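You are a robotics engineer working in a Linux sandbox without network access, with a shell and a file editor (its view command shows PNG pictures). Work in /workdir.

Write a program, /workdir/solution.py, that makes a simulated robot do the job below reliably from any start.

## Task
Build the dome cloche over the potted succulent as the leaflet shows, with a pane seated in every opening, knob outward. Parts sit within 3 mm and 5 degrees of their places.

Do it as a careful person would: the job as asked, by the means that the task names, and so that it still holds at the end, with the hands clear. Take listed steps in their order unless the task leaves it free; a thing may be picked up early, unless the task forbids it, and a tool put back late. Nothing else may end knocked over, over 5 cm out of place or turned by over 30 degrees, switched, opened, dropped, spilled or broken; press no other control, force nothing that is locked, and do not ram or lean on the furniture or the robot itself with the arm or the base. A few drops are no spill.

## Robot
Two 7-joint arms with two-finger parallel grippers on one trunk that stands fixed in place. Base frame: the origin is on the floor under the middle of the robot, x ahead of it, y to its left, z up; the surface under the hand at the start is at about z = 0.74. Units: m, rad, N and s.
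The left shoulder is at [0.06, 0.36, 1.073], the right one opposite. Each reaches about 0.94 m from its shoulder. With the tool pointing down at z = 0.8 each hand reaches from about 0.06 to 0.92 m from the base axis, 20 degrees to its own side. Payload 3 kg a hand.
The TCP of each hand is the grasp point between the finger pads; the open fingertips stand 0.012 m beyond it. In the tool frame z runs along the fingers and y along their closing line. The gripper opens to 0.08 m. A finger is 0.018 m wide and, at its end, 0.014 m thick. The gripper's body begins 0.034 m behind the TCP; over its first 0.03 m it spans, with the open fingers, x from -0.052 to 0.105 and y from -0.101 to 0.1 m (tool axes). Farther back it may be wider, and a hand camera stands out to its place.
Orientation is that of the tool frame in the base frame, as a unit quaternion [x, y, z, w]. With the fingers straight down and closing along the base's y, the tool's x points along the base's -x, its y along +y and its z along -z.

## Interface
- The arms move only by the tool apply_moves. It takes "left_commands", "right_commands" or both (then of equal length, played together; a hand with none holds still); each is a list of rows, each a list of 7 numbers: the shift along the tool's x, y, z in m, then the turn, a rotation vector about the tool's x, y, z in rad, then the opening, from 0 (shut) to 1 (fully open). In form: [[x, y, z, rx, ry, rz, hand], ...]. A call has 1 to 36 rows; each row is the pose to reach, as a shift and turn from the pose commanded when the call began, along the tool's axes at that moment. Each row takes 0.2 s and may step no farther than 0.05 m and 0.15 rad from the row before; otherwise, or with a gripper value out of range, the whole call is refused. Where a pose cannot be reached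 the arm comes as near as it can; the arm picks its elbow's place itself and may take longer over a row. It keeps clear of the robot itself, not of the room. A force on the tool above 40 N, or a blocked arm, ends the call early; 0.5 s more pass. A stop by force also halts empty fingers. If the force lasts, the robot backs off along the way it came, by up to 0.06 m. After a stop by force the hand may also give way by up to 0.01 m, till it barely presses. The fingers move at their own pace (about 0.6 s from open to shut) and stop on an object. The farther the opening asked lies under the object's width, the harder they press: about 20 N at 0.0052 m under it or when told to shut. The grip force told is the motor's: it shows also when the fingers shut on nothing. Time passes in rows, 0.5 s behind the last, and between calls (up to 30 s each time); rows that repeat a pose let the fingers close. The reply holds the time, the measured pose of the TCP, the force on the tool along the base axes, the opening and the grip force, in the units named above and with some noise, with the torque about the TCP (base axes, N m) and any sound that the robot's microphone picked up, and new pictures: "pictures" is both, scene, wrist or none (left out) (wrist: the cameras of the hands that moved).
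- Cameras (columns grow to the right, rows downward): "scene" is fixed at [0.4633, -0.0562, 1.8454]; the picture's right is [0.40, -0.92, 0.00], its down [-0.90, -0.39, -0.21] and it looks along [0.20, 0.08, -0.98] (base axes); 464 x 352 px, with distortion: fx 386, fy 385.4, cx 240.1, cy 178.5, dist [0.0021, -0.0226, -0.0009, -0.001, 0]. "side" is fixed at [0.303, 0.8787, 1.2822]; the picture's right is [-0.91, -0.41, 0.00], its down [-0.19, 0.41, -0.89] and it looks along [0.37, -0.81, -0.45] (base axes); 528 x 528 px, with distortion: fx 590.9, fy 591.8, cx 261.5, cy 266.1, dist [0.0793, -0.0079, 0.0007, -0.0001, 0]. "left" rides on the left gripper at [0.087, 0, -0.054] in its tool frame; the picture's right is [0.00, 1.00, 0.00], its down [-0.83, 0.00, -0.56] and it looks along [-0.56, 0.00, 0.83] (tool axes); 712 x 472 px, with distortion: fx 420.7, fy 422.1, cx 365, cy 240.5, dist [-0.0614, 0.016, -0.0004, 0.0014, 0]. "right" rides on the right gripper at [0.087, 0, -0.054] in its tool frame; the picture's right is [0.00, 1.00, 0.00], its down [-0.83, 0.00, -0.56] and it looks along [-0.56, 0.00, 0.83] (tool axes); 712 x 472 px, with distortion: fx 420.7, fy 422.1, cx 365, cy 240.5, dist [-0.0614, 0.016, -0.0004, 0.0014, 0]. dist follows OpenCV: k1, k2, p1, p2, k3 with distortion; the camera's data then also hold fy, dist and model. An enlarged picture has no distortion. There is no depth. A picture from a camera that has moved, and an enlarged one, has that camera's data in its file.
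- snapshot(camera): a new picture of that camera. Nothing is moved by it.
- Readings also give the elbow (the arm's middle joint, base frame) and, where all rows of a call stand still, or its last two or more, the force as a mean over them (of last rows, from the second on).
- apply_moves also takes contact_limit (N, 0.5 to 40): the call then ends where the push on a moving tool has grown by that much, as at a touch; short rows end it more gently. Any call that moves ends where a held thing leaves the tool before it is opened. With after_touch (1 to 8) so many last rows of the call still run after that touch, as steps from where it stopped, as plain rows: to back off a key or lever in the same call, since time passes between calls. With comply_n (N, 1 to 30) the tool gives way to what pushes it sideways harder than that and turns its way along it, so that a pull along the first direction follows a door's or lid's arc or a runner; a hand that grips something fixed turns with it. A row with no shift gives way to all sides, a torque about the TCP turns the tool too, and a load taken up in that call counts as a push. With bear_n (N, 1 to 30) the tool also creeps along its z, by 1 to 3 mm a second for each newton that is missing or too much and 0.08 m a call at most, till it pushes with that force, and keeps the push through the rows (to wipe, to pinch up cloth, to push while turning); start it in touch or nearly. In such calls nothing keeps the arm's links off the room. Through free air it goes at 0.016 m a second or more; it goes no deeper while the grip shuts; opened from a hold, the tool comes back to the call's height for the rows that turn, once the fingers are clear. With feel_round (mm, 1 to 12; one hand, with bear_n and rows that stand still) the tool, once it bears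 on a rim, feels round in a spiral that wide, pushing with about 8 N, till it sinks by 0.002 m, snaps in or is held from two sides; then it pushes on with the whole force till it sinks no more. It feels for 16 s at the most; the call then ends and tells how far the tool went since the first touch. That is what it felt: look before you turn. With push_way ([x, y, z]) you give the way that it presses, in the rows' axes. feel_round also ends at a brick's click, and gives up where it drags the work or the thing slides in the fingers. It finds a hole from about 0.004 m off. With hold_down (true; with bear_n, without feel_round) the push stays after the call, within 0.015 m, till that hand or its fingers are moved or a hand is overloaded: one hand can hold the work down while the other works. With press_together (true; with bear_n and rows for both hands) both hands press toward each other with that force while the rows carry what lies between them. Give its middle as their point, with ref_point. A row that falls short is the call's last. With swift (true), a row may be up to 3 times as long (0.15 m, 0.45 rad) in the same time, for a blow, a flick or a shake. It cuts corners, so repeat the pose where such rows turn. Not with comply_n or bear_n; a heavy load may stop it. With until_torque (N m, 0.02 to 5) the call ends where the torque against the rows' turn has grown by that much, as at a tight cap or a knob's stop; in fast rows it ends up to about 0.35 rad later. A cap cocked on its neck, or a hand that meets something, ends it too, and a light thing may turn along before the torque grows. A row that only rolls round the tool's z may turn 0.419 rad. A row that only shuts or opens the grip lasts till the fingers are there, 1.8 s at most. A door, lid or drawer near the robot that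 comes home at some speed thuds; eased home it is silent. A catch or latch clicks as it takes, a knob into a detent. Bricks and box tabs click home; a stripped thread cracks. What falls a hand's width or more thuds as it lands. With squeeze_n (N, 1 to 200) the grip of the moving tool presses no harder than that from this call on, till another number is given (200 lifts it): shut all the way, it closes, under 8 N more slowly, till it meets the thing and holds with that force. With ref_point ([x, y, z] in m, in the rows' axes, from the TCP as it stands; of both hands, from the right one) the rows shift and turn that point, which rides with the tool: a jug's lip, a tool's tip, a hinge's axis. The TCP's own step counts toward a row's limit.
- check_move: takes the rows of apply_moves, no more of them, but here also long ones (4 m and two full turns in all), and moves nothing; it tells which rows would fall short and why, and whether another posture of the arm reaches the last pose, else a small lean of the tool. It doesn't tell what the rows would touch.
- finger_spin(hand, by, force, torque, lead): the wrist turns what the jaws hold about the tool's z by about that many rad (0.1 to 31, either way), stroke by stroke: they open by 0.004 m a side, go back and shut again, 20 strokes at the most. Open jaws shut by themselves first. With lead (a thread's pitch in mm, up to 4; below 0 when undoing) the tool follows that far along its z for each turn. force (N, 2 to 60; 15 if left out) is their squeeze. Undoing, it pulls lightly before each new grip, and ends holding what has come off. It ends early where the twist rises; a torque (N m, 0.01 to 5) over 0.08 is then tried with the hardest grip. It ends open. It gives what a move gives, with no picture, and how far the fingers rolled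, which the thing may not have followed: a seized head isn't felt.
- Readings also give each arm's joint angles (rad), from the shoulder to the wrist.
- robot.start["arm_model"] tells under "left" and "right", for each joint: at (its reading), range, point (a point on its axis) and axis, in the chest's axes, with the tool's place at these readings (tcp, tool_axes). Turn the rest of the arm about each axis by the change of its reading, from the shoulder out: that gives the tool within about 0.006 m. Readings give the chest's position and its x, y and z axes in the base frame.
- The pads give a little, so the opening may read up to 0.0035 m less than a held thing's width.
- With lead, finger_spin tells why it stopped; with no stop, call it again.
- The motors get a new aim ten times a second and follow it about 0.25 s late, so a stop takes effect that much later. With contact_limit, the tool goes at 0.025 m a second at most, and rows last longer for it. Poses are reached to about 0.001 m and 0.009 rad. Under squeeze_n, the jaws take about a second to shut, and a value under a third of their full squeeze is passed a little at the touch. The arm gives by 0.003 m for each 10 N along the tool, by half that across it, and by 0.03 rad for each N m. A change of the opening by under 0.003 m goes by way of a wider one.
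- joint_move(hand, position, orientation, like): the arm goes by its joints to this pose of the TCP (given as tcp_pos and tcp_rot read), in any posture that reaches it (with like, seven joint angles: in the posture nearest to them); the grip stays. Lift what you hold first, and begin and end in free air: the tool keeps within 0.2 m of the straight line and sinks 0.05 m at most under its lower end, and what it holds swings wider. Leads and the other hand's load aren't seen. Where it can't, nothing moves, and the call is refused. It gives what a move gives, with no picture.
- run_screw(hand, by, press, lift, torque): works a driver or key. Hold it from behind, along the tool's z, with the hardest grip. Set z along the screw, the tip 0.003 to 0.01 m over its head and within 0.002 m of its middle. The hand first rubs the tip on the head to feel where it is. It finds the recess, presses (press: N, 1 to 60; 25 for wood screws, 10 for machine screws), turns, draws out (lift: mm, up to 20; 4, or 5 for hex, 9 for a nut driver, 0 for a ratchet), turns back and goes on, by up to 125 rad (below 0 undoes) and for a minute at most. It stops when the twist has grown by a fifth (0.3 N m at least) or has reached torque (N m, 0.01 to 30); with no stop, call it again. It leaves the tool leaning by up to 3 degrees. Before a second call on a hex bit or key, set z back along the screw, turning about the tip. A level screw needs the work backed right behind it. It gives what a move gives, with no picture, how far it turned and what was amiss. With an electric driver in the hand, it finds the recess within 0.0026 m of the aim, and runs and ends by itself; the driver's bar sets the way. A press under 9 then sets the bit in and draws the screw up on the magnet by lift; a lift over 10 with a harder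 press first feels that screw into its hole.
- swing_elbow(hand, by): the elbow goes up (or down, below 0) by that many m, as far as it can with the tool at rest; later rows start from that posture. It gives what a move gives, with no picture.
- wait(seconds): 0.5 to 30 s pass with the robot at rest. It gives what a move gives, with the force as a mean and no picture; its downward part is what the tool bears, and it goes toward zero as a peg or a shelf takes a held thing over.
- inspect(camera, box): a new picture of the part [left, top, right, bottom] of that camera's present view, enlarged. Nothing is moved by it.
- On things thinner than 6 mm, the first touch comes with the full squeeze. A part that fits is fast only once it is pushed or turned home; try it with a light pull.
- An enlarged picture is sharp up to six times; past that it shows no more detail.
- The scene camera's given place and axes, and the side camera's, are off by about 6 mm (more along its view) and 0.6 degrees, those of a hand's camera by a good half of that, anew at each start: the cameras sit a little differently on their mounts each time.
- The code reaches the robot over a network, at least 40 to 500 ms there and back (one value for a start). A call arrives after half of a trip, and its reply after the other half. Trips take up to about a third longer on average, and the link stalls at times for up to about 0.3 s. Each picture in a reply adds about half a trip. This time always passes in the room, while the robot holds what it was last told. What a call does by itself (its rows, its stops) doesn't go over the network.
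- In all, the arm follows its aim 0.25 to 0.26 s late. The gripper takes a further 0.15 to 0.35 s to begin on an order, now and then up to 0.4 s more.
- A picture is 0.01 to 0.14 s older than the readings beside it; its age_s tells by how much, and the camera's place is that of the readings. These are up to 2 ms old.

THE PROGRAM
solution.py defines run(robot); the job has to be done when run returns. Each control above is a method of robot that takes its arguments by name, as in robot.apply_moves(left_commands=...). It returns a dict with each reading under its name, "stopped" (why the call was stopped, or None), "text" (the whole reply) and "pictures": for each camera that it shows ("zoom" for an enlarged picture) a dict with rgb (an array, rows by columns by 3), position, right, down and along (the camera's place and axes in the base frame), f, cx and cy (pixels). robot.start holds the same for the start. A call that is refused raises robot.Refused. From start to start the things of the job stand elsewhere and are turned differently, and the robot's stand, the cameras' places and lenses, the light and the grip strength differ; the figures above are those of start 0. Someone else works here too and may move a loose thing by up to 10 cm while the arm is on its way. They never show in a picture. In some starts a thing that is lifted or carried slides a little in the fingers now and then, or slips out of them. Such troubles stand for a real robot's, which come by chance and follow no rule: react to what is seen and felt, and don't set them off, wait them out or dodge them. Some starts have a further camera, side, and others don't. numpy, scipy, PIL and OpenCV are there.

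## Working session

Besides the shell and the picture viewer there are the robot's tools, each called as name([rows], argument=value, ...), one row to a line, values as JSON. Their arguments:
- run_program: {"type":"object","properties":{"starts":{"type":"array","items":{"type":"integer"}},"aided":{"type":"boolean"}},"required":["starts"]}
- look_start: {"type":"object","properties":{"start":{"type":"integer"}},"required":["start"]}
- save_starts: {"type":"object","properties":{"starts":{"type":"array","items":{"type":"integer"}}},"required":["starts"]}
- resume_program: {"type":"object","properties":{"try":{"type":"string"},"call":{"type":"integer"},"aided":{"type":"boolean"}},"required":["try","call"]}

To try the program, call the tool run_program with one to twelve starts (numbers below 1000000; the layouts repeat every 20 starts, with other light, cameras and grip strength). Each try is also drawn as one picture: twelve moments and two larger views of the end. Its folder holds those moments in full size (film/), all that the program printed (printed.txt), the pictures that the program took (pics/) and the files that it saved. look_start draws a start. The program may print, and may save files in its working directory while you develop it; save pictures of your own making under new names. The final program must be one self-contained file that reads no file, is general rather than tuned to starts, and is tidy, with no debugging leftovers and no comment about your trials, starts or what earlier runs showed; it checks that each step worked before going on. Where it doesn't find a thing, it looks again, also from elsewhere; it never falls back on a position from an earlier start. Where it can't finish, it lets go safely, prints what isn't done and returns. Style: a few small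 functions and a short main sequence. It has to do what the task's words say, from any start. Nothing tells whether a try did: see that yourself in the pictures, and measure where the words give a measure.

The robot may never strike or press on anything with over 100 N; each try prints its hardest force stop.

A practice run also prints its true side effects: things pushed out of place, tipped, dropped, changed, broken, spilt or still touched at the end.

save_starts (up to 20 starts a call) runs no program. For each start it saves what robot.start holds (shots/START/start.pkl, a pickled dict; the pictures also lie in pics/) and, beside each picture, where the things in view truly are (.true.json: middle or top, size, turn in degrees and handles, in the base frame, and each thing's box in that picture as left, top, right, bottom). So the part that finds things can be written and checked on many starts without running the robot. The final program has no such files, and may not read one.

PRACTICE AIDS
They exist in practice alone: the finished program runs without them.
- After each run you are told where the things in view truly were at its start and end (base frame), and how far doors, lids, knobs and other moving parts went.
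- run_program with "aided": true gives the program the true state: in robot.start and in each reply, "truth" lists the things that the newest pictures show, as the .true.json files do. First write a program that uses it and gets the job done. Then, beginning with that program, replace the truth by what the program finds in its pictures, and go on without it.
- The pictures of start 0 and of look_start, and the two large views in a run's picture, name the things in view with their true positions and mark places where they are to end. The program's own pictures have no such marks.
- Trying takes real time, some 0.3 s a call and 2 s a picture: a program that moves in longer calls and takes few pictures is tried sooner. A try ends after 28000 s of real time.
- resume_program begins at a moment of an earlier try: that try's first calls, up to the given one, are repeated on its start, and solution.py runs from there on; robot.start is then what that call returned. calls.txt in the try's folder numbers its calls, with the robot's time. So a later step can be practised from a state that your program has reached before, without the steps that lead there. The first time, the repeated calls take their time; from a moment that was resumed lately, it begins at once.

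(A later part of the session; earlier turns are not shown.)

run_program(starts=[0,1,2,3], aided=true)

```text
start 0: the program ran to its end; ended at 703 s after 281 calls; force stops 0; side effects: none; picture: runs/009_start0/film.png
truly, at the start (base frame, m): cloche deck middle [0.763, 0.124, 0.751], turned -101.0 degrees; dome frame middle [0.74, 0.389, 0.792], turned -91.0 degrees; potted succulent middle [0.886, -0.114, 0.776], turned 85.0 degrees; five-sided pane middle [0.721, -0.192, 0.757], turned 85.0 degrees; six-sided pane middle [0.65, -0.094, 0.757], turned 122.0 degrees; six-sided pane middle [0.635, -0.272, 0.757], turned 109.0 degrees; six-sided pane middle [0.8, -0.196, 0.757], turned 118.0 degrees; six-sided pane middle [0.871, -0.292, 0.757], turned 115.0 degrees; six-sided pane middle [0.714, -0.278, 0.757], turned 122.0 degrees; five-sided pane middle [0.642, -0.186, 0.757], turned 79.0 degrees; five-sided pane middle [0.729, -0.104, 0.757], turned 88.0 degrees; five-sided pane middle [0.807, -0.11, 0.757], turned 85.0 degrees; five-sided pane middle [0.793, -0.288, 0.757], turned 92.0 degrees; five-sided pane middle [0.878, -0.206, 0.757], turned 79.0 degrees; dome pane board middle [0.761, -0.193, 0.744], turned -95.0 degrees; cloche leaflet middle [1.064, 0.054, 0.873], turned -91.0 degrees
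truly, at the end (base frame, m): cloche deck middle [0.766, 0.12, 0.751], turned -104.0 degrees; dome frame middle [0.767, 0.124, 0.806], turned -106.0 degrees; potted succulent middle [0.766, 0.12, 0.782], turned 89.0 degrees; five-sided pane middle [0.79, 0.217, 0.8], turned -7.0 degrees; six-sided pane middle [0.821, 0.083, 0.837], turned -99.0 degrees; six-sided pane middle [0.748, 0.056, 0.837], turned -171.0 degrees; six-sided pane middle [0.742, 0.183, 0.837], turned 45.0 degrees; six-sided pane middle [0.699, 0.118, 0.837], turned 117.0 degrees; six-sided pane middle [0.818, 0.161, 0.837], turned -27.0 degrees; five-sided pane middle [0.681, 0.173, 0.8], turned 65.0 degrees; five-sided pane middle [0.866, 0.127, 0.8], turned -79.0 degrees; five-sided pane middle [0.689, 0.056, 0.8], turned 137.0 degrees; five-sided pane middle [0.803, 0.027, 0.8], turned -151.0 degrees; five-sided pane middle [0.767, 0.118, 0.862], turned 111.0 degrees; dome pane board middle [0.761, -0.193, 0.744], turned -95.0 degrees
2.7] 
  LOC 149 five ok s1.00 [ 878.5 -203.2  748.3] y151.3 t0.5 moved [0.5 0.3 0.5] [-0.4 -0.3  0.1] (pick<glaze)
t679 r move<pick<glaze n6 [ 878.3 -203.9  766.2] y151.1 t22.1 e[0.1 0.7 0.2] op32.2/0 F[-1.3  0.2  1.6] M0.04 q[ 0.6  1.5 -0.9  0.8  0.8  0.8 -2.6] 
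t681 r grip<pick<glaze n2 [ 878.3 -203.9  766.4] y151.1 t22.1 e[ 0.1 -0.  -0.2] op12.8/20 F[-0.3 -0.4  1. ] M0.04 q[ 0.6  1.5 -0.9  0.8  0.8  0.8 -2.6] 
t682 r move<glaze<attempt n3 [ 878.2 -204.4  793. ] y151.1 t22.1 e[-0.   0.5  0.4] op12.8/19 F[-0.4 -1.3 -1. ] M0.04 q[ 0.7  1.5 -1.   0.9  0.9  0.8 -2.6] 
t685 r move<travel<glaze n11 [636.  -80.8 792.6] y-177.5 t22.0 e[-0.7  0.   0.1] op12.9/20 F[-0.7  0.4 -0.1] M0.04 q[ 1.3  0.9 -0.7  2.   1.2  0.3 -3.4] 
t689 r move<travel<glaze n13 [766.6 120.  911.6] y-177.7 t22.0 e[ 0.5 -0.3 -0.6] op12.9/20 F[-0.3 -0.4  0. ] M0.03 q[ 1.   1.3 -0.9  0.8  0.7  1.  -2.7] 
t690 r move<insert<glaze n3 [766.8 118.8 895.9] y-177.7 t22.5 e[0.3 0.8 0.1] op12.8/20 F[ 0.6 -0.2 -0.1] M0.05 q[ 1.   1.3 -0.9  0.8  0.7  0.9 -2.7] 
  LOC 150 five ok s1.00 [767.  118.7 871. ] y175.0 t0.3 moved [-2.3  0.7  6.1] [-3.2 -0.2  6.8] (measure<insert)
  LOC 151 fram ok s0.61 [765.7 119.8 753.5] y2.6 t0.0 moved [-0.7 -0.1 -0.5] [0.1 0.  0. ] (measure<insert)
  ERR [-1.3  1.2 19. ] [ 0.2  0.2 -7.5]
t692 r move<settle<insert n3 [766.1 120.2 887.1] y-170.4 t22.5 e[ 0.6 -0.3  0.1] op12.8/20 F[-0.4  0.   0.2] M0.04 q[ 1.   1.3 -0.9  0.9  0.8  0.9 -2.9] 
t695 r press<insert<glaze n10 [765.3 119.9 877.5] y-169.9 t22.3 e[ 0.6 -0.2 -2. ] op12.8/20 F[ 0.6 -0.3  0.1] M0.03 q[ 1.   1.3 -0.9  0.9  0.8  0.9 -2.9] stopped in row 10 (right hand): TOUCH
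  LOC 152 five ok s1.00 [765.7 119.9 853. ] y-177.2 t0.3 moved [ 0.4  0.2 -0.3] [ 0.1 -0.   0.1] (measure<insert)
  LOC 153 fram ok s0.64 [766.1 119.8 753.6] y2.6 t0.1 moved [0.3 0.  0.1] [ 0.1 -0.1 -0. ] (measure<insert)
  ERR [ 0.2 -0.1  0.8] [-0.3 -0.2  0.2]
t697 r release<glaze<attempt n2 [765.3 119.9 877.4] y-169.9 t22.3 e[-0.   0.   0.1] op22.9/0 F[-0.7  0.7 -0.3] M0.05 q[ 1.   1.3 -0.9  0.9  0.8  0.9 -2.9] 
t699 r move<release<glaze n6 [736.7 114.2 947.2] y-169.9 t22.3 e[-0.5 -0.3 -0.6] op22.9/0 F[-0.5  0.1 -0.5] M0.05 q[ 1.2  1.1 -0.9  1.1  0.8  0.9 -3. ] 
  LOC 154 five ok s0.97 [765.6 120.1 852.7] y-177.3 t0.3 moved [ 0.  -0.2 -0.3] [ 0.3 -0.2 -0.1] (glaze<attempt)
t703 r move<travel<park n11 [ 620.4 -241.1  950.5] y150.0 t0.3 e[ 0.9  0.8 -0.5] op22.9/0 F[ 0.4  0.9 -0.1] M0.03 q[ 1.4  0.6 -1.3  2.1  0.7  1.  -2.9] 
The cloche is built.
END

start 1: the program ran to its end; ended at 256 s after 89 calls; force stops 0; side effects: none; picture: runs/009_start1/film.png
truly, at the start (base frame, m): cloche deck middle [0.794, 0.11, 0.751], turned -88.0 degrees; dome frame middle [0.716, 0.401, 0.792], turned -89.0 degrees; potted succulent middle [0.871, -0.101, 0.776], turned 89.0 degrees; five-sided pane middle [0.711, -0.19, 0.757], turned 89.0 degrees; six-sided pane middle [0.634, -0.097, 0.757], turned 126.0 degrees; six-sided pane middle [0.631, -0.275, 0.757], turned 113.0 degrees; six-sided pane middle [0.791, -0.188, 0.757], turned 122.0 degrees; six-sided pane middle [0.868, -0.279, 0.757], turned 119.0 degrees; six-sided pane middle [0.71, -0.276, 0.757], turned 126.0 degrees; five-sided pane middle [0.632, -0.189, 0.757], turned 83.0 degrees; five-sided pane middle [0.713, -0.101, 0.757], turned 92.0 degrees; five-sided pane middle [0.792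, -0.102, 0.757], turned 89.0 degrees; five-sided pane middle [0.79, -0.28, 0.757], turned 96.0 degrees; five-sided pane middle [0.869, -0.192, 0.757], turned 83.0 degrees; dome pane board middle [0.751, -0.188, 0.744], turned -91.0 degrees
truly, at the end (base frame, m): cloche deck middle [0.794, 0.11, 0.751], turned -88.0 degrees; dome frame middle [0.768, 0.132, 0.811], turned -76.0 degrees; potted succulent middle [0.794, 0.11, 0.782], turned 91.0 degrees; five-sided pane middle [0.711, -0.19, 0.757], turned 89.0 degrees; six-sided pane middle [0.634, -0.097, 0.757], turned 126.0 degrees; six-sided pane middle [0.631, -0.275, 0.757], turned 113.0 degrees; six-sided pane middle [0.791, -0.188, 0.757], turned 122.0 degrees; six-sided pane middle [0.868, -0.279, 0.757], turned 119.0 degrees; six-sided pane middle [0.71, -0.276, 0.757], turned 126.0 degrees; five-sided pane middle [0.632, -0.189, 0.757], turned 83.0 degrees; five-sided pane middle [0.713, -0.101, 0.757], turned 92.0 degrees; five-sided pane middle [0.792, -0.102, 0.757], turned 89.0 degrees; five-sided pane middle [0.79, -0.28, 0.757], turned 96.0 degrees; five-sided pane middle [0.869, -0.192, 0.757], turned 83.0 degrees; dome pane board middle [0.751, -0.188, 0.744], turned -91.0 degrees
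 F[-0.7  0.1 -0.3] M0.04 q[-0.4  0.2  0.3  2.1 -0.1  0.8 -0.8] 
t224 r move<travel<pane_in n16 [594.4 143.6 811.2] y174.4 t78.2 e[-2.7 -0.1  1.5] op39.9/0 F[0.4 0.  0.2] M0.01 q[ 1.   0.9 -0.1  1.6 -1.9  1.1 -0.6] 
  LOC 46 fram NO s0.45 [772.2 126.1 754. ] y30.4 t0.0 moved [ 0. -0.  0.] [-0.  0. -0.] (pane_in<glaze)
Trouble: the frame is not where it was
t226 r release<clear_hands<attempt n2 [594.5 143.3 811.2] y174.4 t78.2 e[0.  0.3 0.1] op50.0/0 F[-0.1 -0.1 -1.3] M0.04 q[ 1.   0.9 -0.1  1.6 -1.9  1.1 -0.6] 
t228 r move<release<clear_hands n6 [521.4 151.5 826.4] y174.4 t78.2 e[-0.1 -0.6 -0.1] op50.0/0 F[-0.6  1.  -0.1] M0.05 q[ 1.1  0.8 -0.   1.8 -1.8  1.2 -0.5] 
t231 r move<travel<park n15 [ 623.  -239.6  950.3] y149.9 t0.3 e[ 2.4 -1.8 -0.3] op50.0/0 F[ 0.4 -1.1  0.6] M0.01 q[ 0.   0.2  0.2  2.1 -0.1  0.8 -2.4] 
t234 l move<travel<look n11 [ 708.2  248.3 1066.3] y-0.3 t19.9 e[ 1.8 -1.7  1. ] op30.6/0 F[-0.3 -0.4 -0.4] M0.02 q[-0.1  0.6  0.3  1.1 -0.1  1.7  0.2] 
  LOC 47 fram NO s0.43 [772.2 126.1 754. ] y30.4 t0.0 moved [0. 0. 0.] [0. 0. 0.] (find_dome<attempt)
  LOC 48 fram NO s0.36 [776. 122. 754.] y30.4 t0.0 moved [0. 0. 0.] [0. 0. 0.] (find_dome<attempt)
  LOC 49 fram NO s0.30 [800.  92. 754.] y30.4 t0.0 moved [0. 0. 0.] [0. 0. 0.] (find_dome<attempt)
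t241 l move<travel<look n11 [ 745.9  430.3 1069.3] y-59.8 t24.9 e[ 0.   1.6 -0.4] op30.6/0 F[ 0.  -0.2 -0.2] M0.02 q[-0.2  0.6  0.3  1.2 -0.5  1.6 -0.9] 
  LOC 50 fram ok s0.60 [772.1 127.  754. ] y28.4 t0.0 moved [0.4 0.8 0. ] [-0.  -0.  -2.1] (find_dome<attempt)
t245 l move<travel<park n7 [619.9 419.4 949.8] y-44.9 t0.1 e[-0.4 -0.5  0.2] op30.6/0 F[0.1 0.7 0. ] M0.03 q[-0.5  0.2  0.4  2.1 -0.1  0.8 -0.8] 
t249 r move<travel<pane_in n16 [591.1 151.5 813.9] y172.5 t78.3 e[-0.9 -0.2 -3. ] op40.2/0 F[ 0.  -0.1 -0.1] M0.03 q[ 1.1  0.9 -0.2  1.6 -1.8  1.  -0.6] 
  LOC 51 fram NO s0.41 [772.1 127.  754. ] y28.4 t0.0 moved [ 0. -0.  0.] [-0. -0. -0.] (pane_in<glaze)
Trouble: the frame is not where it was
Not done: glaze; 11 openings have no pane.
t251 r release<clear_hands<run n2 [591.1 151.5 814. ] y172.5 t78.3 e[ 0.1 -0.  -0. ] op50.2/0 F[-0.2  0.5 -0.2] M0.03 q[ 1.1  0.9 -0.2  1.6 -1.8  1.  -0.6] 
t253 r move<release<clear_hands n6 [517.7 160.6 828.8] y172.3 t78.3 e[-0.5  0.6 -0.4] op50.2/0 F[ 0.3 -0.3 -0.3] M0.00 q[ 1.2  0.8 -0.1  1.7 -1.7  1.1 -0.6] 
t256 r move<travel<park n15 [ 618.7 -241.9  951.3] y150.2 t0.2 e[-0.2  2.3 -1.3] op50.2/0 F[0.1 0.6 0.2] M0.04 q[ 0.1  0.2  0.1  2.1 -0.   0.8 -2.4] 
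END

start 2: the program ran to its end; ended at 170 s after 60 calls; force stops 0; side effects: none; picture: runs/009_start2/film.png
truly, at the start (base frame, m): cloche deck middle [0.794, 0.099, 0.751], turned -91.0 degrees; dome frame middle [0.769, 0.382, 0.792], turned -83.0 degrees; potted succulent middle [0.875, -0.1, 0.776], turned 90.0 degrees; five-sided pane middle [0.716, -0.191, 0.757], turned 90.0 degrees; six-sided pane middle [0.638, -0.099, 0.757], turned 127.0 degrees; six-sided pane middle [0.636, -0.277, 0.757], turned 114.0 degrees; six-sided pane middle [0.795, -0.189, 0.757], turned 123.0 degrees; six-sided pane middle [0.873, -0.278, 0.757], turned 120.0 degrees; six-sided pane middle [0.715, -0.277, 0.757], turned 127.0 degrees; five-sided pane middle [0.637, -0.191, 0.757], turned 84.0 degrees; five-sided pane middle [0.717, -0.102, 0.757], turned 93.0 degrees; five-sided pane middle [0.795, -0.103, 0.757], turned 90.0 degrees; five-sided pane middle [0.795, -0.28, 0.757], turned 97.0 degrees; five-sided pane middle [0.874, -0.192, 0.757], turned 84.0 degrees; dome pane board middle [0.755, -0.189, 0.744], turned -90.0 degrees
truly, at the end (base frame, m): cloche deck middle [0.794, 0.099, 0.751], turned -91.0 degrees; dome frame middle [0.769, 0.382, 0.792], turned -83.0 degrees; potted succulent middle [0.923, -0.025, 0.764], turned 25.0 degrees; five-sided pane middle [0.716, -0.191, 0.757], turned 90.0 degrees; six-sided pane middle [0.638, -0.099, 0.757], turned 127.0 degrees; six-sided pane middle [0.636, -0.277, 0.757], turned 114.0 degrees; six-sided pane middle [0.795, -0.189, 0.757], turned 123.0 degrees; six-sided pane middle [0.873, -0.278, 0.757], turned 120.0 degrees; six-sided pane middle [0.715, -0.277, 0.757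], turned 127.0 degrees; five-sided pane middle [0.637, -0.191, 0.757], turned 84.0 degrees; five-sided pane middle [0.717, -0.102, 0.757], turned 93.0 degrees; five-sided pane middle [0.795, -0.103, 0.757], turned 90.0 degrees; five-sided pane middle [0.795, -0.28, 0.757], turned 97.0 degrees; five-sided pane middle [0.874, -0.192, 0.757], turned 84.0 degrees; dome pane board middle [0.755, -0.189, 0.744], turned -90.0 degrees
-0.9 -0.2 -1. ] M0.02 q[-0.1  0.4  0.4  1.8 -0.5  0.7 -2.5] 
t138 r move<travel<look n7 [ 708.7   13.6 1068.4] y149.7 t25.1 e[-0.6  1.2  0.3] op10.3/0 F[ 0.2  0.9 -0.7] M0.03 q[ 0.3  0.6  0.4  1.4 -0.7  1.1 -1.7] 
t141 r move<travel<look n11 [ 757.3 -338.5 1069.1] y120.1 t25.0 e[-0.  -2.1 -0.2] op10.3/0 F[-0.9 -0.6 -0.1] M0.03 q[-0.   0.4  0.2  1.6 -0.5  1.  -1.7] 
t144 r move<travel<look n16 [ 644.5  193.9 1067.5] y169.1 t29.8 e[2.4 8.7 2.6] op10.3/0 F[-0.1  0.3 -0.4] M0.02 q[ 0.6  0.8  0.4  1.1 -0.8  1.2 -1.8] right hand out of reach, approached as far as the arm can: row 14 (row 14: the arm would meet the other arm; short by 0.009 m and 0.017 rad)
Trouble: the right arm fell short
t148 r move<travel<park n13 [ 620.8 -240.5  952.6] y150.1 t0.3 e[ 0.9  0.  -2.6] op10.3/0 F[0.3 1.1 0.3] M0.04 q[-0.2  0.2  0.4  2.1 -0.1  0.8 -2.3] 
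t150 l move<travel<look n11 [ 709.5  248.8 1066.1] y-0.1 t19.9 e[ 0.5 -1.2  0.8] op80.2/0 F[-1.   0.3 -0.3] M0.04 q[-0.   0.7  0.3  1.1 -0.1  1.7  0.2] 
  LOC 20 deck ok s0.99 [792.1 100.7 739.7] y16.5 t0.0 moved [-0.9  3.1 -0.3] [ 0.   0.  -1.5] (find<find_deck)
t154 l move<travel<look n9 [772.2 117.8 899.1] y-39.8 t9.8 e[-0.   0.3  0.6] op80.2/0 F[ 0.  -0.4 -0.5] M0.02 q[ 0.1  1.   0.4  0.9 -0.4  1.4 -0.2] 
  LOC 21 deck ok s0.99 [794.1 100.5 740. ] y16.5 t0.0 moved [ 1.8 -0.7 -0. ] [0. 0. 0.] (find_deck<attempt)
t156 l move<travel<park n10 [620.1 420.  951.9] y-45.0 t0.3 e[-0.1  0.1 -1.9] op80.2/0 F[-0.2  0.6 -0.1] M0.02 q[-0.5  0.2  0.4  2.1 -0.1  0.8 -0.8] 
t159 r move<travel<look n9 [ 751.1 -179.7 1069.8] y175.3 t25.0 e[ 0.3 -1.3 -0.9] op10.3/0 F[ 0.1  0.5 -0.3] M0.03 q[-0.1  0.4  0.4  1.8 -0.5  0.7 -2.5] 
t161 r move<travel<look n7 [ 711.3   13.9 1068.6] y149.8 t24.8 e[ 1.4 -0.4  1. ] op10.3/0 F[-0.2 -0.8 -0.2] M0.02 q[ 0.3  0.6  0.3  1.4 -0.6  1.1 -1.7] 
t164 r move<travel<look n11 [ 755.5 -340.7 1069.3] y119.9 t25.0 e[1.  0.6 0. ] op10.3/0 F[-0.3  0.1 -0.4] M0.03 q[-0.   0.4  0.1  1.6 -0.5  1.  -1.7] 
t167 r move<travel<look n16 [ 643.1  195.6 1068.4] y169.3 t30.0 e[1.4 7.3 1. ] op10.3/0 F[ 1.1  1.3 -0.1] M0.05 q[ 0.6  0.8  0.4  1.1 -0.8  1.2 -1.8] right hand out of reach, approached as far as the arm can: row 14 (row 14: the arm would meet the other arm; short by 0.007 m and 0.017 rad)
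Trouble: the right arm fell short
Not done: place pot; 11 openings have no pane.
t170 r move<travel<park n13 [ 621.1 -239.   947. ] y150.5 t0.5 e[ 0.5 -1.4  3. ] op10.3/0 F[ 1.  -0.1  0.5] M0.07 q[-0.2  0.3  0.5  2.1 -0.1  0.8 -2.3] 
END

start 3: the program ran to its end; ended at 231 s after 74 calls; force stops 0; side effects: none; picture: runs/009_start3/film.png
truly, at the start (base frame, m): cloche deck middle [0.796, 0.109, 0.751], turned -96.0 degrees; dome frame middle [0.747, 0.402, 0.792], turned -90.0 degrees; potted succulent middle [0.874, -0.106, 0.776], turned 90.0 degrees; five-sided pane middle [0.716, -0.197, 0.757], turned 90.0 degrees; six-sided pane middle [0.637, -0.106, 0.757], turned 127.0 degrees; six-sided pane middle [0.637, -0.284, 0.757], turned 114.0 degrees; six-sided pane middle [0.795, -0.195, 0.757], turned 123.0 degrees; six-sided pane middle [0.874, -0.284, 0.757], turned 120.0 degrees; six-sided pane middle [0.716, -0.284, 0.757], turned 127.0 degrees; five-sided pane middle [0.636, -0.197, 0.757], turned 84.0 degrees; five-sided pane middle [0.716, -0.108, 0.757], turned 93.0 degrees; five-sided pane middle [0.795, -0.108, 0.757], turned 90.0 degrees; five-sided pane middle [0.795, -0.286, 0.757], turned 97.0 degrees; five-sided pane middle [0.873, -0.197, 0.757], turned 84.0 degrees; dome pane board middle [0.755, -0.195, 0.744], turned -90.0 degrees
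truly, at the end (base frame, m): cloche deck middle [0.795, 0.109, 0.751], turned -96.0 degrees; dome frame middle [0.767, 0.126, 0.812], turned -77.0 degrees; potted succulent middle [0.796, 0.11, 0.782], turned 87.0 degrees; five-sided pane middle [0.716, -0.197, 0.757], turned 90.0 degrees; six-sided pane middle [0.637, -0.106, 0.757], turned 127.0 degrees; six-sided pane middle [0.637, -0.284, 0.757], turned 114.0 degrees; six-sided pane middle [0.795, -0.195, 0.757], turned 123.0 degrees; six-sided pane middle [0.874, -0.284, 0.757], turned 120.0 degrees; six-sided pane middle [0.716, -0.284, 0.757], turned 127.0 degrees; five-sided pane middle [0.636, -0.197, 0.757], turned 84.0 degrees; five-sided pane middle [0.716, -0.108, 0.757], turned 93.0 degrees; five-sided pane middle [0.795, -0.108, 0.757], turned 90.0 degrees; five-sided pane middle [0.795, -0.286, 0.757], turned 97.0 degrees; five-sided pane middle [0.873, -0.197, 0.757], turned 84.0 degrees; dome pane board middle [0.755, -0.195, 0.744], turned -90.0 degrees
.7  0.7  0.2] M0.07 q[-0.4  0.2  0.3  2.1 -0.1  0.8 -0.8] 
t198 r move<travel<pane_in n16 [597.  145.2 813.3] y172.5 t78.5 e[-0.6 -1.2  1.3] op39.8/0 F[ 0.1 -0.2 -0.3] M0.04 q[ 1.1  1.  -0.2  1.6 -1.7  1.  -0.6] 
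  LOC 42 fram NO s0.46 [773.8 121.7 754. ] y28.8 t0.0 moved [ 0. -0.  0.] [-0. -0. -0.] (pane_in<glaze)
Trouble: the frame is not where it was
t200 r release<clear_hands<attempt n2 [597.1 144.5 813.3] y172.9 t78.5 e[0.  0.7 0.2] op49.6/0 F[0.  0.  1.1] M0.04 q[ 1.1  1.  -0.2  1.6 -1.7  1.  -0.6] 
t202 r move<release<clear_hands n6 [524.9 154.1 828. ] y172.7 t78.5 e[-0.1 -0.6  0.7] op49.6/0 F[ 0.4 -1.  -0.7] M0.02 q[ 1.2  0.8 -0.2  1.7 -1.7  1.1 -0.5] 
t206 r move<travel<park n15 [ 618.8 -239.8  950.7] y149.9 t0.2 e[-1.1  0.4 -0.7] op49.6/0 F[0.7 0.  0.5] M0.02 q[ 0.2  0.2  0.   2.1 -0.   0.8 -2.4] 
t208 l move<travel<look n11 [ 710.4  249.9 1067.6] y0.2 t20.0 e[ 0.2 -0.1 -0.9] op21.2/0 F[ 0.4 -0.1 -0.5] M0.04 q[-0.   0.7  0.3  1.1 -0.1  1.7  0.2] 
  LOC 43 fram NO s0.40 [773.8 121.7 754. ] y28.8 t0.0 moved [0. 0. 0.] [ 0.  0. -0.] (find_dome<attempt)
  LOC 44 fram NO s0.39 [782. 122. 754.] y28.8 t0.0 moved [-0.  0.  0.] [ 0.  0. -0.] (find_dome<attempt)
  LOC 45 fram NO s0.23 [800.  86. 754.] y28.8 t0.0 moved [0. 0. 0.] [ 0.  0. -0.] (find_dome<attempt)
t216 l move<travel<look n11 [ 745.6  430.2 1068.3] y-60.3 t25.0 e[-0.3  1.3  0.5] op21.2/0 F[0.6 0.3 0.4] M0.02 q[-0.2  0.6  0.3  1.2 -0.5  1.6 -0.9] 
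  LOC 46 fram ok s0.52 [773.4 120.6 754. ] y28.4 t0.0 moved [-1.  -0.8  0. ] [ 0.   0.  -0.4] (find_dome<attempt)
t220 l move<travel<park n7 [619.6 420.3 949.4] y-44.8 t0.1 e[ 0.5 -0.1  0.6] op21.2/0 F[ 0.5  0.2 -0.6] M0.03 q[-0.5  0.2  0.4  2.1 -0.1  0.8 -0.8] 
t224 r move<travel<pane_in n16 [593.5 143.9 812. ] y172.8 t78.1 e[-2.5  0.7 -1.3] op40.0/0 F[ 0.   0.2 -0.6] M0.05 q[ 1.2  1.  -0.4  1.6 -1.6  0.9 -0.6] 
  LOC 47 fram NO s0.43 [773.4 120.6 754. ] y28.4 t0.0 moved [0. 0. 0.] [ 0. -0. -0.] (pane_in<glaze)
Trouble: the frame is not where it was
Not done: glaze; 11 openings have no pane.
t225 r release<clear_hands<run n2 [593.6 143.7 812. ] y172.8 t78.1 e[0.  0.2 0.1] op49.8/0 F[ 0.3 -0.2  0. ] M0.02 q[ 1.2  1.  -0.4  1.6 -1.6  0.9 -0.6] 
t227 r move<release<clear_hands n7 [521.5 153.2 828. ] y172.8 t78.1 e[0.6 0.2 0.5] op49.8/0 F[-0.2  0.  -0.9] M0.01 q[ 1.4  0.9 -0.3  1.8 -1.6  1.  -0.5] 
t231 r move<travel<park n15 [ 618.4 -240.3  950.2] y149.7 t0.2 e[-1.2  1.1 -0.2] op49.8/0 F[-0.1  0.5 -0.3] M0.02 q[ 0.3  0.2 -0.1  2.1  0.   0.8 -2.4] 
END
```

```bash
cd /workdir; for s in 1 3; do echo == $s; grep -n -A22 "place_frame<attempt)" runs/009_start$s/printed.txt | tail -24 | cut -c1-230; done; echo == 2; sed -n 14,40p runs/009_start2/printed.txt | cut -c1-300
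```

```text
== 1
73:  LOC 24 fram ok s0.84 [795.4 110.7 753.9] y19.3 t0.0 moved [ 0.1  0.4 -0.2] [-0. -0. -0.] (place_frame<attempt)
74-t125 l move<travel<pick n3 [767.9 101.1 924.5] y-70.8 t0.4 e[ 0.   0.3 -0. ] op30.8/0 F[ 0.1  0.3 -0.1] M0.02 q[ 0.2  0.8  0.2  1.2 -0.2  1.1 -0.8] 
75-  LOC 25 fram ok s0.85 [795.3 110.7 754. ] y19.3 t0.0 moved [-0.1  0.   0. ] [0. 0. 0.] (pick<turn_deck)
76-t128 l move<pick<turn_deck n6 [766.9 100.1 849.6] y-70.8 t0.4 e[-0.6 -0.8 -0.1] op30.8/0 F[ 0.1 -0.2  0.1] M0.08 q[ 0.2  0.9  0.2  1.3 -0.2  1.  -0.8] 
77-t129 l grip<pick<turn_deck n2 [766.9 100.2 849.8] y-70.8 t0.4 e[ 0.1  0.  -0.2] op11.7/30 F[ 0.7 -0.3 -0.1] M0.11 q[ 0.2  0.9  0.2  1.3 -0.2  1.  -0.8] 
78-t131 l move<turn_deck<glaze n7 [742.1 109.  855.1] y-58.2 t0.7 e[-0.9  2.4 -5.3] op11.6/30 F[ 1.9 -0.2  7.9] M0.20 q[ 0.2  0.8  0.2  1.4 -0.2  0.9 -0.6] 
79-t133 l release<turn_deck<glaze n2 [741.9 109.4 855. ] y-58.0 t0.6 e[0.4 0.  0.1] op21.5/0 F[-0.5  0.7 -0.1] M0.05 q[ 0.2  0.8  0.2  1.4 -0.2  0.9 -0.6] 
80-t134 l move<release<turn_deck n6 [739.7 109.5 925.8] y-58.0 t0.3 e[ 0.5 -1.7  4.2] op21.5/0 F[0.4 0.1 0.1] M0.03 q[ 0.2  0.7  0.2  1.4 -0.2  1.  -0.6] 
81-  LOC 26 fram NO s0.43 [765. 125. 754.] y32.0 t0.0 moved [0. 0. 0.] [0. 0. 0.] (turn_deck<glaze)
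82-Trouble: the frame is not where it was turned to
83-t138 l move<travel<park n10 [620.  418.9 950. ] y-45.0 t0.2 e[-0.8 -0.8  0. ] op21.5/0 F[ 0.4 -0.6 -0.2] M0.05 q[-0.2  0.2  0.1  2.1 -0.   0.8 -0.9] 
84-t141 l move<travel<look n11 [ 709.3  249.9 1066.1] y0.2 t20.1 e[ 0.7 -0.1  0.9] op21.5/0 F[1.1 0.  0.2] M0.02 q[0.1 0.6 0.1 1.1 0.  1.7 0.2] 
85-  LOC 27 fram NO s0.39 [765. 125. 754.] y32.0 t0.0 moved [0. 0. 0.] [0. 0. 0.] (find_dome<attempt)
86-  LOC 28 fram NO s0.40 [776. 122. 754.] y32.0 t0.0 moved [0. 0. 0.] [0. 0. 0.] (find_dome<attempt)
87-  LOC 29 fram NO s0.27 [800.  92. 754.] y32.0 t0.0 moved [-0.  0.  0.] [0. 0. 0.] (find_dome<attempt)
88-t148 l move<travel<look n11 [ 746.9  430.1 1068.4] y-60.1 t25.1 e[-1.   2.4  0.1] op21.5/0 F[-0.5 -0.3 -1.5] M0.03 q[-0.   0.6  0.1  1.2 -0.4  1.6 -1. ] 
89-  LOC 30 fram ok s0.57 [773.3 134.5 754. ] y32.8 t0.0 moved [12.   3.7  0. ] [0.  0.  0.8] (find_dome<attempt)
90-t152 l move<travel<park n7 [620.3 419.  947.8] y-45.0 t0.2 e[-0.9 -0.5  2.2] op21.5/0 F[0.2 0.6 0.1] M0.03 q[-0.2  0.2  0.1  2.2 -0.   0.8 -0.9] 
91-t154 l move<travel<pick n11 [748.2 118.2 927.3] y-57.2 t0.0 e[-0.1 -0.4 -2.8] op30.6/0 F[-0.7  0.6 -0.7] M0.01 q[ 0.2  0.7  0.2  1.4 -0.2  1.  -0.6] 
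92-  LOC 31 fram NO s0.44 [773.3 134.5 754. ] y32.8 t0.0 moved [-0. -0.  0.] [0. 0. 0.] (pick<turn_deck)
93-Trouble: the frame is not where it was
94-t158 l move<travel<park n10 [618.3 421.6 950.4] y-44.9 t0.1 e[ 2.3 -0.1 -0.4] op30.6/0 F[-0.5 -0.1 -0.4] M0.02 q[-0.2  0.2  0.1  2.2 -0.   0.8 -0.9] 
95-t160 l move<travel<look n11 [ 711.2  249.1 1065.4] y-0.1 t19.7 e[-1.3 -0.9  0.9] op30.6/0 F[-0.3 -0.3  0.1] M0.07 q[ 0.1  0.6  0.1  1.1 -0.   1.7  0.2] 
== 3
49:  LOC 20 fram ok s0.83 [796.1 109.  753.7] y11.4 t0.1 moved [ 0.1  0.2 -0.3] [ 0.1  0.  -0. ] (place_frame<attempt)
50-t93 l move<travel<pick n3 [767.6 103.9 924.5] y-78.4 t0.1 e[ 0.7  0.5 -0. ] op30.7/0 F[-0.1  1.1  0.5] M0.04 q[ 0.2  0.8  0.2  1.2 -0.2  1.1 -0.9] 
51-  LOC 21 fram ok s0.82 [796.1 109.  754. ] y11.4 t0.0 moved [ 0.  0. -0.] [-0. -0. -0.] (pick<turn_deck)
52-t96 l move<pick<turn_deck n6 [767.4 103.3 848.5] y-78.8 t0.2 e[0.1 0.2 1. ] op30.7/0 F[ 0.1  1.  -0.3] M0.04 q[ 0.2  0.9  0.2  1.2 -0.2  1.  -0.9] 
53-t97 l grip<pick<turn_deck n2 [767.4 103.4 848.4] y-78.8 t0.1 e[0.1 0.  0.1] op11.4/41 F[-0.9 -0.8 -0.3] M0.18 q[ 0.2  0.9  0.2  1.2 -0.2  1.  -0.9] 
54-t99 l move<turn_deck<glaze n9 [740.5 107.9 852.9] y-58.2 t0.3 e[-1.7 -0.6 -4.5] op11.3/41 F[ 0.6 -0.2  5.5] M0.28 q[ 0.2  0.8  0.2  1.4 -0.2  0.9 -0.6] 
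55-t101 l release<turn_deck<glaze n2 [740.4 107.9 852.9] y-58.2 t0.4 e[ 0.1 -0.1 -0. ] op21.2/0 F[ 0.7 -0.6  0.3] M0.03 q[ 0.2  0.8  0.2  1.4 -0.2  0.9 -0.6] 
56-t103 l move<release<turn_deck n7 [739.4 109.2 923.8] y-58.2 t0.2 e[ 1.2 -0.4  4.1] op21.2/0 F[-0.3  0.   0.3] M0.01 q[ 0.2  0.7  0.2  1.4 -0.1  1.  -0.6] 
57-  LOC 22 fram NO s0.44 [765. 125. 754.] y32.0 t0.0 moved [0. 0. 0.] [0. 0. 0.] (turn_deck<glaze)
58-Trouble: the frame is not where it was turned to
59-t107 l move<travel<park n10 [620.6 421.3 949.6] y-45.0 t0.0 e[0.5 1.3 0.4] op21.2/0 F[ 0.6 -0.3  0. ] M0.00 q[-0.2  0.2  0.1  2.1 -0.   0.8 -0.9] 
60-t110 l move<travel<look n11 [ 709.6  249.2 1067.3] y0.1 t20.0 e[ 0.8 -0.8 -0.4] op21.2/0 F[-0.6 -0.6  0.5] M0.04 q[0.1 0.6 0.1 1.1 0.  1.7 0.2] 
61-  LOC 23 fram NO s0.36 [765. 125. 754.] y32.0 t0.0 moved [0. 0. 0.] [0. 0. 0.] (find_dome<attempt)
62-  LOC 24 fram NO s0.38 [782. 122. 754.] y32.0 t0.0 moved [0. 0. 0.] [0. 0. 0.] (find_dome<attempt)
63-  LOC 25 fram NO s0.28 [800.  86. 754.] y32.0 t0.0 moved [0. 0. 0.] [0. 0. 0.] (find_dome<attempt)
64-t116 l move<travel<look n11 [ 746.1  429.8 1066.9] y-60.1 t24.9 e[-1.5  1.5  1.5] op21.2/0 F[ 0.4 -0.6 -0.5] M0.06 q[-0.   0.6  0.1  1.2 -0.4  1.6 -1. ] 
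65-  LOC 26 fram ok s0.58 [773.9 121.5 754. ] y29.1 t0.0 moved [ 5.7 -7.7  0. ] [-0.  -0.  -2.9] (find_dome<attempt)
66-t120 l move<travel<park n7 [619.9 420.1 950.3] y-44.7 t0.3 e[ 0.1  0.  -0.3] op21.2/0 F[ 0.1 -1.2 -1.9] M0.04 q[-0.2  0.2  0.1  2.1 -0.   0.8 -0.9] 
67-t124 r move<travel<pane_in n16 [594.6 144.  813.3] y173.5 t78.5 e[-1.1 -0.7 -1. ] op39.5/0 F[-0.5  0.1  0.1] M0.05 q[ 0.9  0.9  0.   1.6 -1.9  1.1 -0.6] 
68-  LOC 27 fram NO s0.46 [773.9 121.5 754. ] y29.1 t0.0 moved [0. 0. 0.] [-0.  0.  0.] (pane_in<glaze)
69-Trouble: the frame is not where it was
70-t126 r release<clear_hands<attempt n2 [594.7 143.8 813.3] y173.3 t78.5 e[0.  0.2 0.1] op50.2/0 F[-0.9 -0.4 -0.8] M0.02 q[ 0.9  0.9  0.   1.6 -1.9  1.1 -0.6] 
71-t128 r move<release<clear_hands n7 [522.5 153.1 828.3] y173.3 t78.5 e[ 0.2 -0.7  0.7] op50.2/0 F[0.2 0.3 0.3] M0.03 q[ 1.   0.8  0.1  1.8 -1.8  1.2 -0.6] 
== 2
  MOUNT 9 [-2.3 -1.1  1.8] [-0.3 -4.4 -0.3] [795.3 -99.4 748. ] y17.7 t0.0 [1.0, 1.0, 1.0, 1.0, 1.0, 1.0]
t42 r move<travel<look n8 [ 751.3 -180.9 1069.9] y175.0 t24.8 e[ 0.6 -0.1 -0.8] op79.8/0 F[ 0.6  1.1 -1. ] M0.03 q[-0.1  0.4  0.5  1.8 -0.5  0.7 -2.5] 
  LOC 10 pot ok s0.61 [875.5 -97.8 745. ] y-6.0 t0.0 moved [ 1.3  2.3 -3. ] [ 0. -0. -6.] (find<place_pot)
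t44 r move<travel<pick n9 [ 838.2 -107.1  839.1] y-165.1 t30.1 e[-1.8 -0.7  1.1] op65.0/0 F[ 0.9 -0.2 -0.1] M0.08 q[ 0.   1.   0.4  1.3 -0.7  0.4 -2.6] 
  LOC 11 pot ok s1.00 [874.3 -99.9 747. ] y-0.0 t0.0 moved [-1.2 -2.1  2. ] [-0.  0. -0.] (pick<place_pot)
t46 r move<pick<place_pot n6 [ 875.3 -100.6  780.3] y-164.9 t30.1 e[ 1.3  1.  -0.8] op65.0/0 F[-0.3 -0.5  1.2] M0.05 q[ 0.1  1.3  0.4  1.  -0.7  0.4 -2.8] 
t48 r grip<pick<place_pot n2 [ 875.2 -100.5  779.5] y-164.9 t30.1 e[-0.5 -0.1  0.7] op45.9/29 F[-0.2 -0.5  0.7] M0.03 q[ 0.1  1.3  0.4  1.  -0.7  0.4 -2.8] 
t49 r move<place_pot<attempt n3 [ 875.8 -100.   808. ] y-164.9 t30.1 e[ 0.9 -0.3 -0.1] op45.9/30 F[-0.4 -0.2 -0.5] M0.01 q[ 0.1  1.2  0.4  1.  -0.7  0.5 -2.7] 
t51 r move<insert<place_pot n11 [811.8  15.6 808.3] y-163.6 t30.2 e[ 6.  32.4  2.7] op0.2/24 F[-1.5  1.6  0.6] M0.16 q[ 0.2  1.2  0.3  1.1 -0.8  0.4 -2.5] stopped in row 9 (right hand): the held thing left the tool
Trouble: the pot slipped out of the fingers
t53 r release<clear_hands<attempt n2 [812.9  13.5 808.3] y-163.7 t30.2 e[0.4 2.3 0.2] op10.3/0 F[-0.2  0.5  0.6] M0.04 q[ 0.2  1.2  0.3  1.1 -0.8  0.4 -2.5] 
t54 r move<release<clear_hands n6 [776.4   3.2 873.5] y-163.7 t30.2 e[ 0.  -0.2 -0.4] op10.3/0 F[0.7 0.7 0.6] M0.03 q[ 0.2  0.9  0.3  1.4 -0.8  0.4 -2.4] 
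t57 r move<travel<park n11 [ 619.2 -240.6  949.6] y149.7 t0.2 e[-0.4  0.9  0.4] op10.3/0 F[ 0.1 -0.3  1. ] M0.06 q[-0.2  0.2  0.5  2.1 -0.1  0.8 -2.3] 
t60 l move<travel<look n11 [ 709.5  249.  1066.6] y-0.2 t20.0 e[ 0.7 -1.   0.3] op80.2/0 F[ 0.3 -0.7 -0.2] M0.01 q[0.1 0.6 0.1 1.1 0.  1.7 0.2] 
  LOC 12 deck ok s0.99 [792.2 100.6 740.1] y16.5 t0.0 moved [-0.9  3.1  0.1] [ 0.   0.  -1.5] (find<find_deck)
t63 l move<travel<look n9 [773.2 117.1 899.8] y-40.0 t10.0 e[-1.   0.4 -0.2] op80.2/0 F[-0.5  0.  -0.3] M0.01 q[ 0.3  1.   0.2  0.9 -0.2  1.4 -0.3] 
  LOC 13 deck ok s0.99 [794.  100.6 740. ] y16.6 t0.0 moved [ 1.7 -0.6  0. ] [0.  0.  0.1] (find_deck<attempt)
t66 l move<travel<park n10 [619.4 419.5 949.3] y-44.9 t0.3 e[ 0.1 -0.8  0.7] op80.2/0 F[ 0.2 -1.3  0.7] M0.03 q[-0.2  0.2  0.1  2.2 -0.   0.8 -0.9] 
t68 r move<travel<look n9 [ 750.1 -179.3 1068.2] y175.2 t25.1 e[-1.3 -1.6  0.2] op10.3/0 F[ 0.   0.2 -0.2] M0.04 q[-0.1  0.4  0.4  1.8 -0.5  0.7 -2.5] 
t70 r move<travel<look n7 [ 710.1   13.7 1069.5] y150.1 t25.0 e[ 1.   0.4 -0.2] op10.3/0 F[0.1 0.3 0.8] M0.02 q[ 0.3  0.6  0.4  1.4 -0.7  1.1 -1.7] 
t73 r move<travel<look n11 [ 754.7 -340.1 1067.1] y120.0 t24.8 e[-0.8  1.   1.6] op10.3/0 F[-0.1 -0.7  0.5] M0.02 q[-0.   0.4  0.2  1.6 -0.5  1.  -1.7] 
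t76 r move<travel<look n16 [ 647.2  189.5 1068.8] y168.6 t30.1 e[ 6.  12.6  3.2] op10.3/0 F[ 0.1 -1.2 -0.2] M0.06 q[ 0.6  0.8  0.4  1.1 -0.8  1.2 -1.8] right hand out of reach, approached as far as the arm can: row 14 (row 14: the arm would meet the other arm; short by 0.015 m and 0.017 rad)
Trouble: the right arm fell short
t80 r move<travel<park n13 [ 618.9 -240.2  949.1] y150.2 t0.4 e[-0.9  0.7  0.9] op10.3/0 F[ 0.4 -0.4 -0.5] M0.06 q[-0.2  0.2  0.4  2.1 -0.1  0.8 -2.3] 
t82 l move<travel<look n11 [ 709.3  252.1 1066.6] y0.0 t20.0 e[0.9 2.1 0.4] op80.2/0 F[ 0.1 -0.1  0.7] M0.04 q[ 0.1  0.6  0.1  1.1 -0.   1.7  0.2] 
  LOC 14 deck ok s0.99 [792.1 100.9 739.9] y16.5 t0.0 moved [-0.9  3.3 -0.1] [ 0.   0.  -1.5] (find<find_deck)
t85 l move<travel<look n9 [772.8 116.5 899.1] y-40.0 t10.3 e[-1.4 -0.4  0.4] op80.2/0 F[0.  0.4 0.2] M0.03 q[ 0.2  1.   0.2  0.9 -0.2  1.4 -0.3] 
```

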